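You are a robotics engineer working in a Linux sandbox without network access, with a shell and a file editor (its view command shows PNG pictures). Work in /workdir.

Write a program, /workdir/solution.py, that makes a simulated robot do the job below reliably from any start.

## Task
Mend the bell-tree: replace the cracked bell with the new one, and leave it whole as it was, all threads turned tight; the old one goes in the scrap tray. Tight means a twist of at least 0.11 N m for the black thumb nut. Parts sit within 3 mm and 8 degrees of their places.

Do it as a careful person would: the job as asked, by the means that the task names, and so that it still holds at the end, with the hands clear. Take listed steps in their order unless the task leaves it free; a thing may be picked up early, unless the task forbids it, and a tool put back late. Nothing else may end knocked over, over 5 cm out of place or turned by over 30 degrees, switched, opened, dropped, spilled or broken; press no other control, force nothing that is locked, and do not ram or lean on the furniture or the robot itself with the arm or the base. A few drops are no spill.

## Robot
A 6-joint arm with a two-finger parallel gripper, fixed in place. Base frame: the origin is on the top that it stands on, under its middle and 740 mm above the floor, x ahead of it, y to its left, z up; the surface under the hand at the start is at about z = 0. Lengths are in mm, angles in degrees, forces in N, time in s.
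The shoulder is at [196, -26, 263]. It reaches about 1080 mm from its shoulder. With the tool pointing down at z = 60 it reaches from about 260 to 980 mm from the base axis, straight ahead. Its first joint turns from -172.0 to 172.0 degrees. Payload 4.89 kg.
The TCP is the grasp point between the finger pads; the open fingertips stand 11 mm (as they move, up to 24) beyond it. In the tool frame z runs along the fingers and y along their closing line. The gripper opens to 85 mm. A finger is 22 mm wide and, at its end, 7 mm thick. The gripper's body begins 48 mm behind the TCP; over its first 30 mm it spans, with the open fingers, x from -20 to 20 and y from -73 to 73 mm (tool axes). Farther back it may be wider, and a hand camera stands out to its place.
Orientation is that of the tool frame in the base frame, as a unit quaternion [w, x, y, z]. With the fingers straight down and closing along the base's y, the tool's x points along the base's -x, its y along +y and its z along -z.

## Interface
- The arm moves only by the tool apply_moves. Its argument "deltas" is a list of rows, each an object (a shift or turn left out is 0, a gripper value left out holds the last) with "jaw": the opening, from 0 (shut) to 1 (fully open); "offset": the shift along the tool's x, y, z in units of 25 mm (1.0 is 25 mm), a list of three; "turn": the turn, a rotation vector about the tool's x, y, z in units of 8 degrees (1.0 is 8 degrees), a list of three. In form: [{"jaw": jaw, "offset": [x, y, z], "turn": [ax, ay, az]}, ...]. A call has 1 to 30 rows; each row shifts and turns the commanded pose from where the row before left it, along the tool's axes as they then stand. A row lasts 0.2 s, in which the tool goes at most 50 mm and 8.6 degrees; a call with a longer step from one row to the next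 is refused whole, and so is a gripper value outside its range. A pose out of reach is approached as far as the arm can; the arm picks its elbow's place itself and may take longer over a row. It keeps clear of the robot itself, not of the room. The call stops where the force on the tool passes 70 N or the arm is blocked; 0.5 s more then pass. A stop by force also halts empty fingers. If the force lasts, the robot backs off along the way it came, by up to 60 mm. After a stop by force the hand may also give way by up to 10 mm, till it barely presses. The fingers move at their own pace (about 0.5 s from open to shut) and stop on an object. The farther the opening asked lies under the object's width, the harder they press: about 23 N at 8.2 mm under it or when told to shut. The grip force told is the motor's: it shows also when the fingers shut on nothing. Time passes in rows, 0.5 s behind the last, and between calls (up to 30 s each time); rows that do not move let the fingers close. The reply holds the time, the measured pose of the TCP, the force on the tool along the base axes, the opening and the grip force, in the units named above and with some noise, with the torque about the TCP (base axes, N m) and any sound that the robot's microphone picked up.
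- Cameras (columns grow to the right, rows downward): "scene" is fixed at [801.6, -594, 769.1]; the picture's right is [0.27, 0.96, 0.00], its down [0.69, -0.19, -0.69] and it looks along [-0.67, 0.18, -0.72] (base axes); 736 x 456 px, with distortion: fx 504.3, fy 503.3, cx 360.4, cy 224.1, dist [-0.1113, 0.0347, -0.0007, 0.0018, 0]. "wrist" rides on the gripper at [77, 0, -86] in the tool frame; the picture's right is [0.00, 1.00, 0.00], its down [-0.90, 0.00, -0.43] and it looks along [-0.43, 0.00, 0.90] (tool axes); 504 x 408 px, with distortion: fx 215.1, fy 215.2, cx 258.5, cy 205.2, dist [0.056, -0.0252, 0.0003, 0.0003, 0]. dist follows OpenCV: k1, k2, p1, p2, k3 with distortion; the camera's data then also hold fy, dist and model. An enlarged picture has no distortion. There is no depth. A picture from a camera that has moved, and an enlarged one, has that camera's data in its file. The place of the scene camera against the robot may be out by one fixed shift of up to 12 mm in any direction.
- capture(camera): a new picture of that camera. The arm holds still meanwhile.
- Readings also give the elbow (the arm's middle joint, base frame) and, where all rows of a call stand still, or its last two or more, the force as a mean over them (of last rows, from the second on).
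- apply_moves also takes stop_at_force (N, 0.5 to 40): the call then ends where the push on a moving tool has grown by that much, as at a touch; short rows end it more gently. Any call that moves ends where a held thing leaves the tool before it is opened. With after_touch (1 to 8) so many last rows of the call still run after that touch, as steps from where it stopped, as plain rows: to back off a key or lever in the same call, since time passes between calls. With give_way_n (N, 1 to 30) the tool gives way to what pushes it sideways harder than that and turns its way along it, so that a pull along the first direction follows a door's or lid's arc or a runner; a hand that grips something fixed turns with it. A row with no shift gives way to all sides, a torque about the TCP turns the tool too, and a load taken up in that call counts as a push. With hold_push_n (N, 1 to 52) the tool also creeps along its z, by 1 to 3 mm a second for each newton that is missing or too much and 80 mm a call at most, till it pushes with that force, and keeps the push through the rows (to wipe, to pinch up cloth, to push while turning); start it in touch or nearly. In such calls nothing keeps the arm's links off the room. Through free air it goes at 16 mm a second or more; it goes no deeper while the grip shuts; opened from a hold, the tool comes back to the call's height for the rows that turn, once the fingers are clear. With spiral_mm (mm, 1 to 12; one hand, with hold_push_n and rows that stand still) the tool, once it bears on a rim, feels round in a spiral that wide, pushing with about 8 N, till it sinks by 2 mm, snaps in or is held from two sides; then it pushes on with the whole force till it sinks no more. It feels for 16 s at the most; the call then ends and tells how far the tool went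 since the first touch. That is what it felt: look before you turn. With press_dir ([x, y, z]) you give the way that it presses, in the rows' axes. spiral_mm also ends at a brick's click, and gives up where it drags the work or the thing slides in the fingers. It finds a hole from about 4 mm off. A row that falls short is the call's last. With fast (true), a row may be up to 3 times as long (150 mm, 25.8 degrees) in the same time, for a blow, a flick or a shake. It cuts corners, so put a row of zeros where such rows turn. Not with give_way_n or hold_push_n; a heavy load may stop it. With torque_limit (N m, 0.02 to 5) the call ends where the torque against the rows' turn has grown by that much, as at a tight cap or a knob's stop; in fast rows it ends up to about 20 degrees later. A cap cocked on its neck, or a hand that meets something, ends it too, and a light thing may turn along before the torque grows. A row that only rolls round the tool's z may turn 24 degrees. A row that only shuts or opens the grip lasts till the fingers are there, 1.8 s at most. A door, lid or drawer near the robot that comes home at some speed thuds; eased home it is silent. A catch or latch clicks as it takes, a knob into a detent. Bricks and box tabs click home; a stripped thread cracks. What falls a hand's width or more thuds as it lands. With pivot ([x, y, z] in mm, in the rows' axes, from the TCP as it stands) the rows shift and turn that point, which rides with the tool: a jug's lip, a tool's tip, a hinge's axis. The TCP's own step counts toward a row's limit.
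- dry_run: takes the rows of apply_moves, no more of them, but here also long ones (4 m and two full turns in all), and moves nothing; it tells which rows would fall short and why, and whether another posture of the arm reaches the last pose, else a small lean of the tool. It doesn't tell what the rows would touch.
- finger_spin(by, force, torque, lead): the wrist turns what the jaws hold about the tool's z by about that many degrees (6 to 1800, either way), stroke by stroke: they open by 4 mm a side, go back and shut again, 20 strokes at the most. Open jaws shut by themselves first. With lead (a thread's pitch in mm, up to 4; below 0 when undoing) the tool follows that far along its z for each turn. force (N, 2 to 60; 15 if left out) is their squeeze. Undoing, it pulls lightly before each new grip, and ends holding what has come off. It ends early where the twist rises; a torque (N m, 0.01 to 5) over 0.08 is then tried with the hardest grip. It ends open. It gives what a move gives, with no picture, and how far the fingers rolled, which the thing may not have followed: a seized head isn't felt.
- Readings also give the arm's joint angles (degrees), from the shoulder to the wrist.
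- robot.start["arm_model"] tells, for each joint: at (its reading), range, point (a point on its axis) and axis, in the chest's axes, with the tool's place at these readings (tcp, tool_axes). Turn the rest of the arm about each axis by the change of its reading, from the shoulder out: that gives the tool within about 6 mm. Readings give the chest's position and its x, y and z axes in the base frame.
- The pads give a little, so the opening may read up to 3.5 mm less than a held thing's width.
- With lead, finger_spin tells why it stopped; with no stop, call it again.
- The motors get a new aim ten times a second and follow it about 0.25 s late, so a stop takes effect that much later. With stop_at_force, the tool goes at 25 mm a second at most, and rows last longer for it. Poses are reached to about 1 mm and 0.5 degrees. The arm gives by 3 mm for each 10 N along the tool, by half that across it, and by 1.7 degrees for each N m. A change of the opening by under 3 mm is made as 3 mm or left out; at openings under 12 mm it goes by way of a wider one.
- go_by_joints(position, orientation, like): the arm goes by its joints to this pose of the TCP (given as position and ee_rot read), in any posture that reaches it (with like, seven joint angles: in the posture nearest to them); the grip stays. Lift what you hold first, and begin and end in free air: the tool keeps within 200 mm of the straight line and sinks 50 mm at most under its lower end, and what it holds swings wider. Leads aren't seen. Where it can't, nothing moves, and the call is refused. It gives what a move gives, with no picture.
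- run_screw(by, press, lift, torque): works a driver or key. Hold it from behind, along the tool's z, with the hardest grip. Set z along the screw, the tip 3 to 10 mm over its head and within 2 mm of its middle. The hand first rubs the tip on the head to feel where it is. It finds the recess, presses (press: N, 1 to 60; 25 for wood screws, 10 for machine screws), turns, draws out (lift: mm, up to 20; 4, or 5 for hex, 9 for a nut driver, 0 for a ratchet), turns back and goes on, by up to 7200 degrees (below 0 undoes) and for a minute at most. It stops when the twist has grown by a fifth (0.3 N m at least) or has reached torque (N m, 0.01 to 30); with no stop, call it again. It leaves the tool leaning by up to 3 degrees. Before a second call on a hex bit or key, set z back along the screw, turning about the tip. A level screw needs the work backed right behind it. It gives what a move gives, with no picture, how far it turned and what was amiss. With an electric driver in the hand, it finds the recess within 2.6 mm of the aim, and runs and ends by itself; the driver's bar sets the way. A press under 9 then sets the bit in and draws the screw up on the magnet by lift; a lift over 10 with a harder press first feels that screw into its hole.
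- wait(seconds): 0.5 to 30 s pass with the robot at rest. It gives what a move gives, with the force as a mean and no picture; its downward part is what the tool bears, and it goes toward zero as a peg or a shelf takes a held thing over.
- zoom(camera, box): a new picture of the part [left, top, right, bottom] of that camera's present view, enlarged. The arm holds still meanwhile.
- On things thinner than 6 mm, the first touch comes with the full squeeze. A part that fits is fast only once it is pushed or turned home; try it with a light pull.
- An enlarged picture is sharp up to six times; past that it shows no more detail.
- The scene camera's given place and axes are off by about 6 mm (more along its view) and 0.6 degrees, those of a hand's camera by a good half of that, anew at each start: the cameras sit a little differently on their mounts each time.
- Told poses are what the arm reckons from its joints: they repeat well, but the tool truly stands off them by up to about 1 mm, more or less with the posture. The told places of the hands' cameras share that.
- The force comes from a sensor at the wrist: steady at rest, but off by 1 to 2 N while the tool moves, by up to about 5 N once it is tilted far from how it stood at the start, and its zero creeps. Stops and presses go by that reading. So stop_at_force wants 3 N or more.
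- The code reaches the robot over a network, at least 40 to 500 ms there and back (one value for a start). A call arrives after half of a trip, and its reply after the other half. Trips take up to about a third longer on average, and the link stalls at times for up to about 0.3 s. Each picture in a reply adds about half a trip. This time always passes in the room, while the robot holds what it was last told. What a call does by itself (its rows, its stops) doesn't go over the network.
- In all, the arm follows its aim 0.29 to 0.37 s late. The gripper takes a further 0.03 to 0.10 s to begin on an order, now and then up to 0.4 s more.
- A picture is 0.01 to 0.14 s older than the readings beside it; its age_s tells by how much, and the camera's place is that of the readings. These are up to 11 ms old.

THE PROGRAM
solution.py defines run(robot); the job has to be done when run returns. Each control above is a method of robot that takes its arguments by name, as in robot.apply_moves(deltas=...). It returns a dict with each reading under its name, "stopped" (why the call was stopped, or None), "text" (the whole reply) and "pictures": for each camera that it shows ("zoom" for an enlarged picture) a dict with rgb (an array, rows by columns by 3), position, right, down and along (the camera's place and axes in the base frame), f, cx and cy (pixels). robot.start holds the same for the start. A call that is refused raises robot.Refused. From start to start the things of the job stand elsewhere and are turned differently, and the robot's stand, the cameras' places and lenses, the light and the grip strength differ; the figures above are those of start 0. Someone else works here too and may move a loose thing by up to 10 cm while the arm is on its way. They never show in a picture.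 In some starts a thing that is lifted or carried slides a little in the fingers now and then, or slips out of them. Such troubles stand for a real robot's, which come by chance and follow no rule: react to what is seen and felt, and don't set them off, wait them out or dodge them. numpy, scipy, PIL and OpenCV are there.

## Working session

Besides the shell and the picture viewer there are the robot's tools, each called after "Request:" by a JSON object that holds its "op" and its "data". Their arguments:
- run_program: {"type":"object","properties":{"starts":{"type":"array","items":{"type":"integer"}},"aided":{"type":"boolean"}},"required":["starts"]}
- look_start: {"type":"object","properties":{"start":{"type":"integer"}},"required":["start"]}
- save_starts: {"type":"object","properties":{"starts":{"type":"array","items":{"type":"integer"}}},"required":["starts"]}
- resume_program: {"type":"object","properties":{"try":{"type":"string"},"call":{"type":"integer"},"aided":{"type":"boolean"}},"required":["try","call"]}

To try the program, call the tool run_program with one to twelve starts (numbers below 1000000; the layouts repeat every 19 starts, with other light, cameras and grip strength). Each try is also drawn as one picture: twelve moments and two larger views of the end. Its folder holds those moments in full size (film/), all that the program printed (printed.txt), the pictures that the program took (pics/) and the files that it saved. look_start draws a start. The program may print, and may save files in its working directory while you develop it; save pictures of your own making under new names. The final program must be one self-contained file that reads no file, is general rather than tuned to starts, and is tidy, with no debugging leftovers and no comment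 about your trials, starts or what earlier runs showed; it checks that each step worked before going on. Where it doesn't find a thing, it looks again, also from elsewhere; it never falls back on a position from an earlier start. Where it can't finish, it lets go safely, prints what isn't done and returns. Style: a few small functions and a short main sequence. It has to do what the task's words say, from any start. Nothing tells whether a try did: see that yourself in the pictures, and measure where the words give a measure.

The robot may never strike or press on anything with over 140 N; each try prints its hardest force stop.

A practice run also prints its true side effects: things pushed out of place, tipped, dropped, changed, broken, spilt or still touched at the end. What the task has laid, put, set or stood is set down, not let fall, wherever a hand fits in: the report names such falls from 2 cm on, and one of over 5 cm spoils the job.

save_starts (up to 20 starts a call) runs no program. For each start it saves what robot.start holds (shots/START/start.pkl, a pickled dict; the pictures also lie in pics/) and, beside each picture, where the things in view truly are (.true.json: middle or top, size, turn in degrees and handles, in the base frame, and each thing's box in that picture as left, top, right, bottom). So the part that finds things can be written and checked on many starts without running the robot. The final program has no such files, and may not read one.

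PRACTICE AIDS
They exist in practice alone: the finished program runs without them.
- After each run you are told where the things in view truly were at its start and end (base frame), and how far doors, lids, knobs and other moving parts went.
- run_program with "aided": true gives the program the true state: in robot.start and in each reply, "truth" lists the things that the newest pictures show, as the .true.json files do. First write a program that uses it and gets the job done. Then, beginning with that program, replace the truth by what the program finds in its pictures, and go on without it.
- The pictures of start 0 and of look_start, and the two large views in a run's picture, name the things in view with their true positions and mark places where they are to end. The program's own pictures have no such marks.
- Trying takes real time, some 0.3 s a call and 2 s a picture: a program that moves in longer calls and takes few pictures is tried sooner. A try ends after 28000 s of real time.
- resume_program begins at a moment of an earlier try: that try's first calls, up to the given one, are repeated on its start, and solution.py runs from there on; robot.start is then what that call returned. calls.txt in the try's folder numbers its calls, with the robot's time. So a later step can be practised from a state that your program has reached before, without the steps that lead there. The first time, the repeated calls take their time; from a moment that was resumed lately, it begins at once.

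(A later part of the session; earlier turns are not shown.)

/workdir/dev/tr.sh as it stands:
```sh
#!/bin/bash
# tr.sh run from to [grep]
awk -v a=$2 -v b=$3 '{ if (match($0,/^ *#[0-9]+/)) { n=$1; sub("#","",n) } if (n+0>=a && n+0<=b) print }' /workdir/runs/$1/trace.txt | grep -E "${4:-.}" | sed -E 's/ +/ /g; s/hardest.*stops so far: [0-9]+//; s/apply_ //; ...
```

Request:
{"op": "run_program", "data": {"starts": [46,65,56,77,41,74,55,33,70,61,28,48], "aided": true}}

```text
start 46: the program ran to its end; ended at 928 s after 426 calls; force stops 0; side effects: none; picture: runs/028_start46/film.png
truly, at the start (base frame, mm): bell tree stand middle [219.0, -521.0, 97.0], turned 115.0 degrees; brass bell middle [219.0, -521.0, 52.0], turned 115.0 degrees; brass bell middle [219.0, -521.0, 75.0], turned 115.0 degrees; brass bell middle [219.0, -521.0, 99.0], turned 115.0 degrees; new bell middle [-20.0, -309.0, 18.0], turned -31.0 degrees; brass bell middle [219.0, -521.0, 147.0], turned 115.0 degrees; brass bell middle [219.0, -521.0, 171.0], turned 115.0 degrees; black thumb nut middle [219.0, -521.0, 190.0], turned 115.0 degrees; cracked bell middle [219.0, -521.0, 123.0], turned 115.0 degrees; scrap tray top [364.0, -598.0, 4.0], turned 135.0 degrees; bell tree leaflet middle [-181.0, -429.0, 133.0], turned 140.0 degrees; felted board middle [76.0, -309.0, 6.0], turned 137.0 degrees
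truly, at the end (base frame, mm): bell tree stand middle [219.0, -521.0, 97.0], turned 115.0 degrees; brass bell middle [219.0, -521.0, 52.0], turned 115.0 degrees; brass bell middle [219.0, -521.0, 75.0], turned 115.0 degrees; brass bell middle [219.0, -521.0, 99.0], turned 115.0 degrees; new bell middle [220.0, -522.0, 123.0], turned -16.0 degrees; steel spacer middle [218.0, -521.0, 145.0], turned 85.0 degrees; brass bell middle [219.0, -521.0, 147.0], turned 99.0 degrees; steel spacer middle [219.0, -522.0, 169.0], turned 115.0 degrees; brass bell middle [218.0, -521.0, 171.0], turned 114.0 degrees; black thumb nut middle [219.0, -521.0, 190.0], turned 124.0 degrees; cracked bell middle [364.0, -597.0, 15.0], turned -172.0 degrees; scrap tray top [364.0, -598.0, 4.0], turned 135.0 degrees; scrap tray middle [364.0, -598.0, 13.0], turned 135.0 degrees; felted board middle [76.0, -309.0, 6.0], turned 137.0 degrees

start 65: the program ran to its end; ended at 949 s after 436 calls; force stops 0; side effects: none; picture: runs/028_start65/film.png
truly, at the start (base frame, mm): bell tree stand middle [219.0, -521.0, 97.0], turned 115.0 degrees; brass bell middle [219.0, -521.0, 52.0], turned 115.0 degrees; brass bell middle [219.0, -521.0, 75.0], turned 115.0 degrees; brass bell middle [219.0, -521.0, 99.0], turned 115.0 degrees; new bell middle [-20.0, -309.0, 18.0], turned -31.0 degrees; brass bell middle [219.0, -521.0, 147.0], turned 115.0 degrees; brass bell middle [219.0, -521.0, 171.0], turned 115.0 degrees; black thumb nut middle [219.0, -521.0, 190.0], turned 115.0 degrees; cracked bell middle [219.0, -521.0, 123.0], turned 115.0 degrees; scrap tray top [364.0, -598.0, 4.0], turned 135.0 degrees; bell tree leaflet middle [-181.0, -429.0, 133.0],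 turned 140.0 degrees
truly, at the end (base frame, mm): bell tree stand middle [220.0, -521.0, 97.0], turned 115.0 degrees; brass bell middle [220.0, -521.0, 52.0], turned 115.0 degrees; brass bell middle [220.0, -521.0, 75.0], turned 115.0 degrees; brass bell middle [220.0, -521.0, 99.0], turned 115.0 degrees; new bell middle [219.0, -521.0, 123.0], turned -31.0 degrees; steel spacer middle [220.0, -520.0, 145.0], turned 113.0 degrees; brass bell middle [221.0, -521.0, 147.0], turned 115.0 degrees; steel spacer middle [220.0, -520.0, 169.0], turned 113.0 degrees; brass bell middle [220.0, -521.0, 171.0], turned 130.0 degrees; black thumb nut middle [220.0, -521.0, 190.0], turned 108.0 degrees; cracked bell middle [362.0, -601.0, 15.0], turned 172.0 degrees; scrap tray top [364.0, -598.0, 4.0], turned 135.0 degrees; scrap tray middle [364.0, -598.0, 13.0], turned 135.0 degrees; felted board middle [76.0, -309.0, 6.0], turned 137.0 degrees

start 56: the program ran to its end; ended at 870 s after 348 calls; force stops 0; side effects: none; picture: runs/028_start56/film.png
truly, at the start (base frame, mm): bell tree stand middle [199.0, -550.0, 97.0], turned 110.0 degrees; brass bell middle [199.0, -550.0, 52.0], turned 110.0 degrees; brass bell middle [199.0, -550.0, 75.0], turned 110.0 degrees; brass bell middle [199.0, -550.0, 99.0], turned 110.0 degrees; new bell middle [145.0, -335.0, 23.0], turned -177.0 degrees; brass bell middle [199.0, -550.0, 147.0], turned 110.0 degrees; brass bell middle [199.0, -550.0, 171.0], turned 110.0 degrees; black thumb nut middle [199.0, -550.0, 190.0], turned 110.0 degrees; cracked bell middle [199.0, -550.0, 123.0], turned 110.0 degrees; scrap tray top [364.0, -668.0, 4.0], turned 135.0 degrees; bell tree leaflet middle [-163.0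, -489.0, 133.0], turned 140.0 degrees
truly, at the end (base frame, mm): bell tree stand middle [199.0, -550.0, 97.0], turned 110.0 degrees; brass bell middle [199.0, -550.0, 52.0], turned 110.0 degrees; brass bell middle [199.0, -550.0, 75.0], turned 110.0 degrees; brass bell middle [199.0, -550.0, 99.0], turned 110.0 degrees; new bell middle [199.0, -550.0, 123.0], turned 177.0 degrees; brass bell middle [198.0, -550.0, 147.0], turned 109.0 degrees; brass bell middle [198.0, -550.0, 171.0], turned 110.0 degrees; black thumb nut middle [199.0, -550.0, 189.0], turned 103.0 degrees; cracked bell middle [364.0, -667.0, 15.0], turned 157.0 degrees; scrap tray top [364.0, -668.0, 4.0], turned 135.0 degrees; scrap tray middle [364.0, -668.0, 13.0], turned 135.0 degrees; felted board middle [77.0, -372.0, 6.0], turned 139.0 degrees; bell tree leaflet middle [-163.0, -489.0, 133.0], turned 140.0 degrees

start 77: the program ran to its end; ended at 857 s after 357 calls; force stops 0; side effects: none; picture: runs/028_start77/film.png
truly, at the start (base frame, mm): bell tree stand middle [268.0, -478.0, 97.0], turned -162.0 degrees; brass bell middle [268.0, -478.0, 52.0], turned -162.0 degrees; brass bell middle [268.0, -478.0, 75.0], turned -162.0 degrees; brass bell middle [268.0, -478.0, 99.0], turned -162.0 degrees; new bell middle [28.0, -455.0, 20.0], turned -170.0 degrees; brass bell middle [268.0, -478.0, 147.0], turned -162.0 degrees; brass bell middle [268.0, -478.0, 171.0], turned -162.0 degrees; black thumb nut middle [268.0, -478.0, 190.0], turned -162.0 degrees; cracked bell middle [268.0, -478.0, 123.0], turned -162.0 degrees; scrap tray top [360.0, -667.0, 4.0], turned 131.0 degrees; bell tree leaflet middle [-159.0, -505.0, 133.0], turned 132.0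 degrees
truly, at the end (base frame, mm): bell tree stand middle [268.0, -478.0, 97.0], turned -162.0 degrees; brass bell middle [268.0, -478.0, 51.0], turned -162.0 degrees; brass bell middle [268.0, -478.0, 75.0], turned -163.0 degrees; brass bell middle [268.0, -478.0, 99.0], turned -163.0 degrees; new bell middle [268.0, -479.0, 123.0], turned 161.0 degrees; brass bell middle [268.0, -478.0, 147.0], turned 149.0 degrees; steel spacer middle [268.0, -479.0, 169.0], turned -177.0 degrees; brass bell middle [269.0, -478.0, 171.0], turned -163.0 degrees; black thumb nut middle [268.0, -478.0, 189.0], turned -146.0 degrees; cracked bell middle [359.0, -666.0, 15.0], turned -96.0 degrees; scrap tray top [360.0, -667.0, 4.0], turned 131.0 degrees; scrap tray middle [360.0, -667.0, 13.0], turned 131.0 degrees; felted board middle [74.0, -378.0, 6.0], turned 135.0 degrees

start 41: the program ran to its end; ended at 806 s after 353 calls; force stops 0; side effects: none; picture: runs/028_start41/film.png
truly, at the start (base frame, mm): bell tree stand middle [329.0, -450.0, 97.0], turned 130.0 degrees; brass bell middle [329.0, -450.0, 52.0], turned 130.0 degrees; brass bell middle [329.0, -450.0, 75.0], turned 130.0 degrees; brass bell middle [329.0, -450.0, 99.0], turned 130.0 degrees; new bell middle [43.0, -346.0, 23.0], turned -14.0 degrees; brass bell middle [329.0, -450.0, 147.0], turned 130.0 degrees; brass bell middle [329.0, -450.0, 171.0], turned 130.0 degrees; black thumb nut middle [329.0, -450.0, 190.0], turned 130.0 degrees; cracked bell middle [329.0, -450.0, 123.0], turned 130.0 degrees; scrap tray top [389.0, -626.0, 4.0], turned 127.0 degrees; bell tree leaflet middle [-124.0, -430.0, 133.0], turned 141.0 degrees
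truly, at the end (base frame, mm): bell tree stand middle [329.0, -450.0, 97.0], turned 130.0 degrees; brass bell middle [329.0, -450.0, 51.0], turned 130.0 degrees; brass bell middle [329.0, -450.0, 75.0], turned 130.0 degrees; brass bell middle [329.0, -450.0, 99.0], turned 130.0 degrees; new bell middle [329.0, -449.0, 123.0], turned -18.0 degrees; steel spacer middle [329.0, -450.0, 145.0], turned 113.0 degrees; brass bell middle [330.0, -449.0, 147.0], turned 145.0 degrees; steel spacer middle [330.0, -449.0, 169.0], turned 114.0 degrees; brass bell middle [330.0, -449.0, 171.0], turned 159.0 degrees; black thumb nut middle [329.0, -450.0, 189.0], turned 57.0 degrees; cracked bell middle [389.0, -626.0, 15.0], turned 131.0 degrees; scrap tray top [389.0, -626.0, 4.0], turned 127.0 degrees; scrap tray middle [389.0, -626.0, 13.0], turned 127.0 degrees; felted board middle [110.0, -343.0, 6.0], turned 135.0 degrees

start 74: the program ran to its end; ended at 791 s after 362 calls; force stops 0; side effects: none; picture: runs/028_start74/film.png
truly, at the start (base frame, mm): bell tree stand middle [227.0, -450.0, 97.0], turned 160.0 degrees; brass bell middle [227.0, -450.0, 52.0], turned 160.0 degrees; brass bell middle [227.0, -450.0, 75.0], turned 160.0 degrees; brass bell middle [227.0, -450.0, 99.0], turned 160.0 degrees; new bell middle [72.0, -392.0, 19.0], turned -91.0 degrees; brass bell middle [227.0, -450.0, 147.0], turned 160.0 degrees; brass bell middle [227.0, -450.0, 171.0], turned 160.0 degrees; black thumb nut middle [227.0, -450.0, 190.0], turned 160.0 degrees; cracked bell middle [227.0, -450.0, 123.0], turned 160.0 degrees; scrap tray top [354.0, -592.0, 4.0], turned 137.0 degrees
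truly, at the end (base frame, mm): bell tree stand middle [227.0, -451.0, 97.0], turned 160.0 degrees; brass bell middle [227.0, -451.0, 52.0], turned 160.0 degrees; brass bell middle [227.0, -451.0, 75.0], turned 160.0 degrees; brass bell middle [227.0, -451.0, 99.0], turned 159.0 degrees; new bell middle [227.0, -450.0, 123.0], turned -143.0 degrees; brass bell middle [228.0, -451.0, 147.0], turned -172.0 degrees; steel spacer middle [227.0, -450.0, 169.0], turned 142.0 degrees; brass bell middle [227.0, -450.0, 171.0], turned 158.0 degrees; black thumb nut middle [227.0, -451.0, 189.0], turned 164.0 degrees; cracked bell middle [355.0, -593.0, 15.0], turned -175.0 degrees; scrap tray top [354.0, -592.0, 4.0], turned 137.0 degrees; scrap tray middle [354.0, -592.0, 13.0], turned 137.0 degrees; felted board middle [63.0, -300.0, 6.0], turned 135.0 degrees

start 55: the program ran to its end; ended at 918 s after 359 calls; force stops 0; side effects: none; picture: runs/028_start55/film.png
truly, at the start (base frame, mm): bell tree stand middle [227.0, -450.0, 97.0], turned 160.0 degrees; brass bell middle [227.0, -450.0, 52.0], turned 160.0 degrees; brass bell middle [227.0, -450.0, 75.0], turned 160.0 degrees; brass bell middle [227.0, -450.0, 99.0], turned 160.0 degrees; new bell middle [72.0, -392.0, 19.0], turned -91.0 degrees; brass bell middle [227.0, -450.0, 147.0], turned 160.0 degrees; brass bell middle [227.0, -450.0, 171.0], turned 160.0 degrees; black thumb nut middle [227.0, -450.0, 190.0], turned 160.0 degrees; cracked bell middle [227.0, -450.0, 123.0], turned 160.0 degrees; scrap tray top [354.0, -592.0, 4.0], turned 137.0 degrees; scrap tray middle [354.0, -592.0, 13.0], turned 137.0 degrees
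truly, at the end (base frame, mm): bell tree stand middle [227.0, -450.0, 97.0], turned 160.0 degrees; brass bell middle [227.0, -450.0, 52.0], turned 160.0 degrees; brass bell middle [227.0, -450.0, 75.0], turned 160.0 degrees; brass bell middle [227.0, -450.0, 99.0], turned 159.0 degrees; new bell middle [228.0, -450.0, 123.0], turned -144.0 degrees; brass bell middle [227.0, -450.0, 147.0], turned 173.0 degrees; brass bell middle [228.0, -450.0, 171.0], turned -171.0 degrees; black thumb nut middle [227.0, -450.0, 190.0], turned 86.0 degrees; cracked bell middle [355.0, -593.0, 15.0], turned -144.0 degrees; scrap tray top [354.0, -592.0, 4.0], turned 137.0 degrees; scrap tray middle [354.0, -592.0, 13.0], turned 137.0 degrees; felted board middle [63.0, -300.0, 6.0], turned 135.0 degrees

start 33: the program ran to its end; ended at 903 s after 409 calls; force stops 0; side effects: none; picture: runs/028_start33/film.png
truly, at the start (base frame, mm): bell tree stand middle [201.0, -412.0, 97.0], turned 164.0 degrees; brass bell middle [201.0, -412.0, 52.0], turned 164.0 degrees; brass bell middle [201.0, -412.0, 75.0], turned 164.0 degrees; brass bell middle [201.0, -412.0, 99.0], turned 164.0 degrees; new bell middle [22.0, -313.0, 23.0], turned 116.0 degrees; brass bell middle [201.0, -412.0, 147.0], turned 164.0 degrees; brass bell middle [201.0, -412.0, 171.0], turned 164.0 degrees; black thumb nut middle [201.0, -412.0, 190.0], turned 164.0 degrees; cracked bell middle [201.0, -412.0, 123.0], turned 164.0 degrees; scrap tray top [331.0, -629.0, 4.0], turned 134.0 degrees; bell tree leaflet middle [-130.0, -477.0, 133.0], turned 140.0 degrees
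truly, at the end (base frame, mm): bell tree stand middle [201.0, -412.0, 97.0], turned 164.0 degrees; brass bell middle [201.0, -412.0, 51.0], turned 164.0 degrees; brass bell middle [201.0, -412.0, 75.0], turned 164.0 degrees; brass bell middle [201.0, -412.0, 99.0], turned 164.0 degrees; steel spacer middle [201.0, -413.0, 121.0], turned 164.0 degrees; new bell middle [201.0, -413.0, 123.0], turned 119.0 degrees; brass bell middle [201.0, -413.0, 147.0], turned -176.0 degrees; brass bell middle [202.0, -412.0, 171.0], turned 153.0 degrees; black thumb nut middle [201.0, -412.0, 189.0], turned 178.0 degrees; cracked bell middle [331.0, -630.0, 15.0], turned -168.0 degrees; scrap tray top [331.0, -629.0, 4.0], turned 134.0 degrees; felted board middle [39.0, -343.0, 6.0], turned 135.0 degrees; scrap tray middle [331.0, -629.0, 13.0], turned 134.0 degrees; bell tree leaflet middle [-130.0, -477.0, 133.0], turned 140.0 degrees

start 70: the program ran to its end; ended at 878 s after 338 calls; force stops 0; side effects: none; picture: runs/028_start70/film.png
truly, at the start (base frame, mm): bell tree stand middle [554.0, -293.0, 97.0], turned -158.0 degrees; brass bell middle [554.0, -293.0, 52.0], turned -158.0 degrees; brass bell middle [554.0, -293.0, 75.0], turned -158.0 degrees; brass bell middle [554.0, -293.0, 99.0], turned -158.0 degrees; new bell middle [391.0, -142.0, 20.0], turned -127.0 degrees; brass bell middle [554.0, -293.0, 147.0], turned -158.0 degrees; brass bell middle [554.0, -293.0, 171.0], turned -158.0 degrees; black thumb nut middle [554.0, -293.0, 190.0], turned -158.0 degrees; cracked bell middle [554.0, -293.0, 123.0], turned -158.0 degrees; scrap tray top [729.0, -208.0, 4.0], turned 168.0 degrees
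truly, at the end (base frame, mm): bell tree stand middle [554.0, -292.0, 97.0], turned -160.0 degrees; brass bell middle [554.0, -292.0, 51.0], turned -160.0 degrees; brass bell middle [554.0, -292.0, 75.0], turned -160.0 degrees; brass bell middle [554.0, -292.0, 99.0], turned -160.0 degrees; new bell middle [554.0, -292.0, 123.0], turned -130.0 degrees; steel spacer middle [554.0, -291.0, 145.0], turned -129.0 degrees; brass bell middle [555.0, -292.0, 147.0], turned -163.0 degrees; steel spacer middle [555.0, -292.0, 169.0], turned -176.0 degrees; brass bell middle [554.0, -292.0, 171.0], turned -160.0 degrees; black thumb nut middle [554.0, -292.0, 189.0], turned -166.0 degrees; cracked bell middle [729.0, -209.0, 15.0], turned -98.0 degrees; scrap tray top [729.0, -208.0, 4.0], turned 168.0 degrees; scrap tray middle [729.0, -208.0, 13.0], turned 168.0 degrees; felted board middle [326.0, -204.0, 6.0], turned -171.0 degrees; bell tree leaflet middle [226.0, -462.0, 133.0], turned 180.0 degrees

start 61: the program ran to its end; ended at 796 s after 359 calls; force stops 0; side effects: none; picture: runs/028_start61/film.png
truly, at the start (base frame, mm): bell tree stand middle [312.0, -435.0, 97.0], turned -166.0 degrees; brass bell middle [312.0, -435.0, 52.0], turned -166.0 degrees; brass bell middle [312.0, -435.0, 75.0], turned -166.0 degrees; brass bell middle [312.0, -435.0, 99.0], turned -166.0 degrees; new bell middle [181.0, -284.0, 19.0], turned 171.0 degrees; brass bell middle [312.0, -435.0, 147.0], turned -166.0 degrees; brass bell middle [312.0, -435.0, 171.0], turned -166.0 degrees; black thumb nut middle [312.0, -435.0, 190.0], turned -166.0 degrees; cracked bell middle [312.0, -435.0, 123.0], turned -166.0 degrees; scrap tray top [407.0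, -642.0, 4.0], turned 126.0 degrees
truly, at the end (base frame, mm): bell tree stand middle [311.0, -435.0, 97.0], turned -166.0 degrees; brass bell middle [311.0, -435.0, 52.0], turned -167.0 degrees; brass bell middle [311.0, -435.0, 75.0], turned -167.0 degrees; brass bell middle [311.0, -435.0, 99.0], turned -167.0 degrees; new bell middle [312.0, -435.0, 123.0], turned 173.0 degrees; brass bell middle [311.0, -435.0, 147.0], turned 132.0 degrees; steel spacer middle [311.0, -435.0, 169.0], turned -161.0 degrees; brass bell middle [311.0, -435.0, 171.0], turned -168.0 degrees; black thumb nut middle [311.0, -435.0, 189.0], turned -168.0 degrees; cracked bell middle [408.0, -642.0, 15.0], turned 123.0 degrees; scrap tray top [407.0, -642.0, 4.0], turned 125.0 degrees; felted board middle [110.0, -341.0, 6.0], turned 138.0 degrees; scrap tray middle [407.0, -642.0, 13.0], turned 125.0 degrees

start 28: the program ran to its end; ended at 807 s after 338 calls; force stops 0; side effects: none; picture: runs/028_start28/film.png
truly, at the start (base frame, mm): bell tree stand middle [577.0, -248.0, 97.0], turned -179.0 degrees; brass bell middle [577.0, -248.0, 52.0], turned -179.0 degrees; brass bell middle [577.0, -248.0, 75.0], turned -179.0 degrees; brass bell middle [577.0, -248.0, 99.0], turned -179.0 degrees; new bell middle [373.0, -267.0, 19.0], turned -169.0 degrees; brass bell middle [577.0, -248.0, 147.0], turned -179.0 degrees; brass bell middle [577.0, -248.0, 171.0], turned -179.0 degrees; black thumb nut middle [577.0, -248.0, 190.0], turned -179.0 degrees; cracked bell middle [577.0, -248.0, 123.0], turned -179.0 degrees; scrap tray top [730.0, -215.0, 4.0], turned 180.0 degrees; felted board middle [306.0, -207.0, 6.0], turned -175.0 degrees
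truly, at the end (base frame, mm): bell tree stand middle [577.0, -248.0, 97.0], turned -179.0 degrees; brass bell middle [577.0, -247.0, 51.0], turned -179.0 degrees; brass bell middle [577.0, -247.0, 75.0], turned -180.0 degrees; brass bell middle [577.0, -247.0, 99.0], turned -180.0 degrees; new bell middle [576.0, -247.0, 123.0], turned 147.0 degrees; brass bell middle [577.0, -247.0, 147.0], turned 180.0 degrees; steel spacer middle [577.0, -248.0, 169.0], turned -180.0 degrees; brass bell middle [577.0, -248.0, 171.0], turned 180.0 degrees; black thumb nut middle [577.0, -248.0, 189.0], turned -164.0 degrees; cracked bell middle [731.0, -214.0, 15.0], turned -169.0 degrees; scrap tray top [730.0, -215.0, 4.0], turned 180.0 degrees; scrap tray middle [730.0, -215.0, 13.0], turned 180.0 degrees; felted board middle [306.0, -207.0, 6.0], turned -175.0 degrees; bell tree leaflet middle [233.0, -444.0, 133.0], turned -178.0 degrees

start 48: the program ran to its end; ended at 825 s after 341 calls; force stops 0; side effects: none; picture: runs/028_start48/film.png
truly, at the start (base frame, mm): bell tree stand middle [542.0, -252.0, 97.0], turned -167.0 degrees; brass bell middle [542.0, -252.0, 52.0], turned -167.0 degrees; brass bell middle [542.0, -252.0, 75.0], turned -167.0 degrees; brass bell middle [542.0, -252.0, 99.0], turned -167.0 degrees; new bell middle [266.0, -250.0, 23.0], turned 143.0 degrees; brass bell middle [542.0, -252.0, 147.0], turned -167.0 degrees; brass bell middle [542.0, -252.0, 171.0], turned -167.0 degrees; black thumb nut middle [542.0, -252.0, 190.0], turned -167.0 degrees; cracked bell middle [542.0, -252.0, 123.0], turned -167.0 degrees; scrap tray top [718.0, -217.0, 4.0], turned 177.0 degrees
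truly, at the end (base frame, mm): bell tree stand middle [542.0, -252.0, 97.0], turned -167.0 degrees; brass bell middle [542.0, -253.0, 52.0], turned -167.0 degrees; brass bell middle [542.0, -253.0, 75.0], turned -167.0 degrees; brass bell middle [542.0, -253.0, 99.0], turned -167.0 degrees; new bell middle [542.0, -252.0, 123.0], turned 115.0 degrees; steel spacer middle [541.0, -253.0, 145.0], turned 177.0 degrees; brass bell middle [542.0, -253.0, 147.0], turned -153.0 degrees; steel spacer middle [542.0, -253.0, 169.0], turned -168.0 degrees; brass bell middle [542.0, -252.0, 171.0], turned -167.0 degrees; black thumb nut middle [542.0, -252.0, 190.0], turned -170.0 degrees; cracked bell middle [716.0, -217.0, 15.0], turned -124.0 degrees; scrap tray top [719.0, -217.0, 4.0], turned 177.0 degrees; scrap tray middle [719.0, -217.0, 13.0], turned 177.0 degrees; felted board middle [302.0, -210.0, 6.0], turned -177.0 degrees
```

```bash
cd /workdir; r=$(ls runs | tail -1 | cut -c1-3); python dev/sm.py "$r*" 700; for d in runs/$r*; do echo -n "${d##*_}: "; sed -n '/> tighten/,$p' $d/trace.txt | grep -oE "w2[0-9.]+ T[-0-9.]+" | cut -d' ' -f2 | tr '\n' ' '; done
```

```text
== 028_start28 cpu 19 
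== 028_start33 cpu 25 #105 bell 1 slip (#122 z181 t50) #324 nut gone
== 028_start41 cpu 19 
== 028_start46 cpu 24 #203 new bell regrip
== 028_start48 cpu 18 
== 028_start55 cpu 18 
== 028_start56 cpu 17 
== 028_start61 cpu 18 
== 028_start65 cpu 23 #253 spacer 2 did not go onto the rod
== 028_start70 cpu 18 
== 028_start74 cpu 18 
== 028_start77 cpu 18 
start28: T0.03 T0.19 T0.06 T0.22 start33: T0.04 T0.18 T0.21 T0.19 start41: T0.01 T0.36 start46: T0.01 T0.16 T0.18 T0.19 start48: T0.0 T0.15 T0.15 T0.2 start55: T0.01 T0.12 T0.16 T0.21 start56: T0.03 T0.17 T0.19 T0.19 start61: T0.0 T0.19 T0.2 T0.22 start65: T0.0 T0.12 T0.18 T0.16 start70: T0.05 T0.22 T0.21 T0.26 start74: T0.01 T0.16 T0.16 T0.21 start77: T0.02 T0.18 T0.19 T0.2 
```

```bash
cd /workdir && dev/tr.sh 028_start33 103 105 . 120;  dev/tr.sh 028_start33 122 140 . 140 | grep -v -E "zoom|recogn" | head -24; echo; dev/tr.sh 028_start65 222 253 'measured|TOUCH|reach' 150 | sed 's/< measured spacer 2//; s/stopped in//'
```

```text
 #103 t308 p[208.1,-414.1,204.3] F[-0.6,-0.3,0.7] w44.8 T-0.0 G 
 > park bell 1
 #105 t311 p[256.8,-502.8,240.6] F[-0.8,-0.2,1.3] w0.0 T-0.0 stopped in row 6: the held thing left the tool
 ! reach: Mishap('the bell 1 slipped out of the fingers')
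 ! park: Mishap('the bell 1 slipped out of the fingers')
 PRINT Trying again: the bell 1 slipped out of the fingers.
 > clear_hand 
 < IDENT True bell 1 [205.2 -424.9 181.2] tilt 50.0 TRUE [205, -424, 180] 49
 > pick bell 1
 #124 t336 p[212.1,-436.5,231.4] F[-0.8,-0.2,1.6] w85.1 T-0.1 
 = reach <24> [0.0 0.0 40.0] -> [211.4 -435.3 191.4 120.5 -50.0 -0.0]
 > measure bell 1
 < measured bell 1 [205.7 -424.8 180.8] tilt 50.9 TRUE [205, -424, 180] 49
 #126 t338 p[211.9,-436.6,231.8] F[-1.2,-0.4,1.5] w59.2 T-0.1 
 #127 t340 p[211.7,-436.3,190.9] F[-0.7,0.0,1.6] w59.2 T-0.0 G 
 #128 t342 p[211.9,-435.2,191.0] F[-0.8,-0.5,1.6] w59.2 T-0.1 
 #129 t344 p[211.9,-435.4,191.1] F[-0.8,-0.6,1.6] w46.4 T-0.1 
 #130 t345 p[211.7,-435.2,205.9] F[-0.8,-0.3,0.1] w46.4 T-0.1 G 
 > park bell 1
 #132 t349 p[200.5,-283.2,63.8] F[0.6,0.0,-0.7] w46.4 T0.0 
 = reach <240> [0.0 0.0 36.0] -> [200.9 -282.7 26.9 121.4 0.9 -0.0]
 #133 t352 p[200.4,-283.5,31.7] F[0.6,-0.1,-0.6] w46.4 T0.0 G 
 #134 t353 p[200.3,-283.6,28.2] F[0.4,-1.5,0.2] w46.4 T0.0 G stopped in row 5: TOUCH
 #135 t355 p[200.3,-283.7,28.2] F[0.2,0.2,0.0] w62.8 T0.0 
 #136 t356 p[200.2,-282.9,68.0] F[-0.5,0.2,-0.8] w62.8 T-0.0 
 #137 t358 p[200.2,-282.9,68.4] F[0.2,0.2,-0.8] w84.8 T-0.0 
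 > measure bell 1
 < measured bell 1 [200.4 -283.9 11.8] tilt 0.0 TRUE [200, -284, 11] 0
 #139 capture
 = in_tray bell 1 -> False
> bring spacer 1 park

  [217.2 -521.0 219.3] tilt 0.2 hold ([-2.8 -0.0 16.5],[0.6 0.0 -0.7]) TRUE [217, -520, 218] 1
 #225 t495 p[224.1,-527.4,220.1] F[-0.8,0.2,-3.6] w16.4 T-0.0 G  row 9: TOUCH
  [218.4 -521.7 217.6] tilt 0.3 hold ([-3.4 -0.3 16.6],[0.6 0.0 -0.7]) TRUE [218, -521, 217] 1
 #229 t500 p[223.7,-527.3,220.1] F[0.0,-0.2,-2.8] w16.4 T-0.0 G  row 8: TOUCH
  [217.0 -521.9 218.4] tilt 0.1 hold ([-2.9 -0.2 16.6],[0.6 0.0 -0.7]) TRUE [217, -521, 218] 1
 #234 t507 p[223.7,-526.9,220.3] F[-0.9,0.6,-3.3] w16.4 T-0.0 G  row 7: TOUCH
  [217.5 -521.5 217.8] tilt 0.2 hold ([-3.0 -0.3 16.7],[0.6 0.0 -0.7]) TRUE [218, -520, 217] 1
 #238 t512 p[223.9,-527.2,220.0] F[0.3,0.3,-3.3] w16.4 T0.0 G  row 9: TOUCH
  [217.6 -522.0 218.3] tilt 0.3 hold ([-3.2 -0.2 17.0],[0.6 0.0 -0.7]) TRUE [218, -521, 217] 1
 #246 t523 p[224.5,-527.3,195.4] F[-0.3,0.9,-4.9] w16.4 T-0.0 G  row 7: TOUCH
  [218.1 -522.9 218.0] tilt 0.3 hold ([-3.3 -0.1 17.0],[0.6 0.0 -0.7]) TRUE [218, -522, 217] 1
 #252 t532 p[224.4,-527.0,189.0] F[0.0,-0.2,-3.8] w16.4 T-0.0 G  row 8: TOUCH
```

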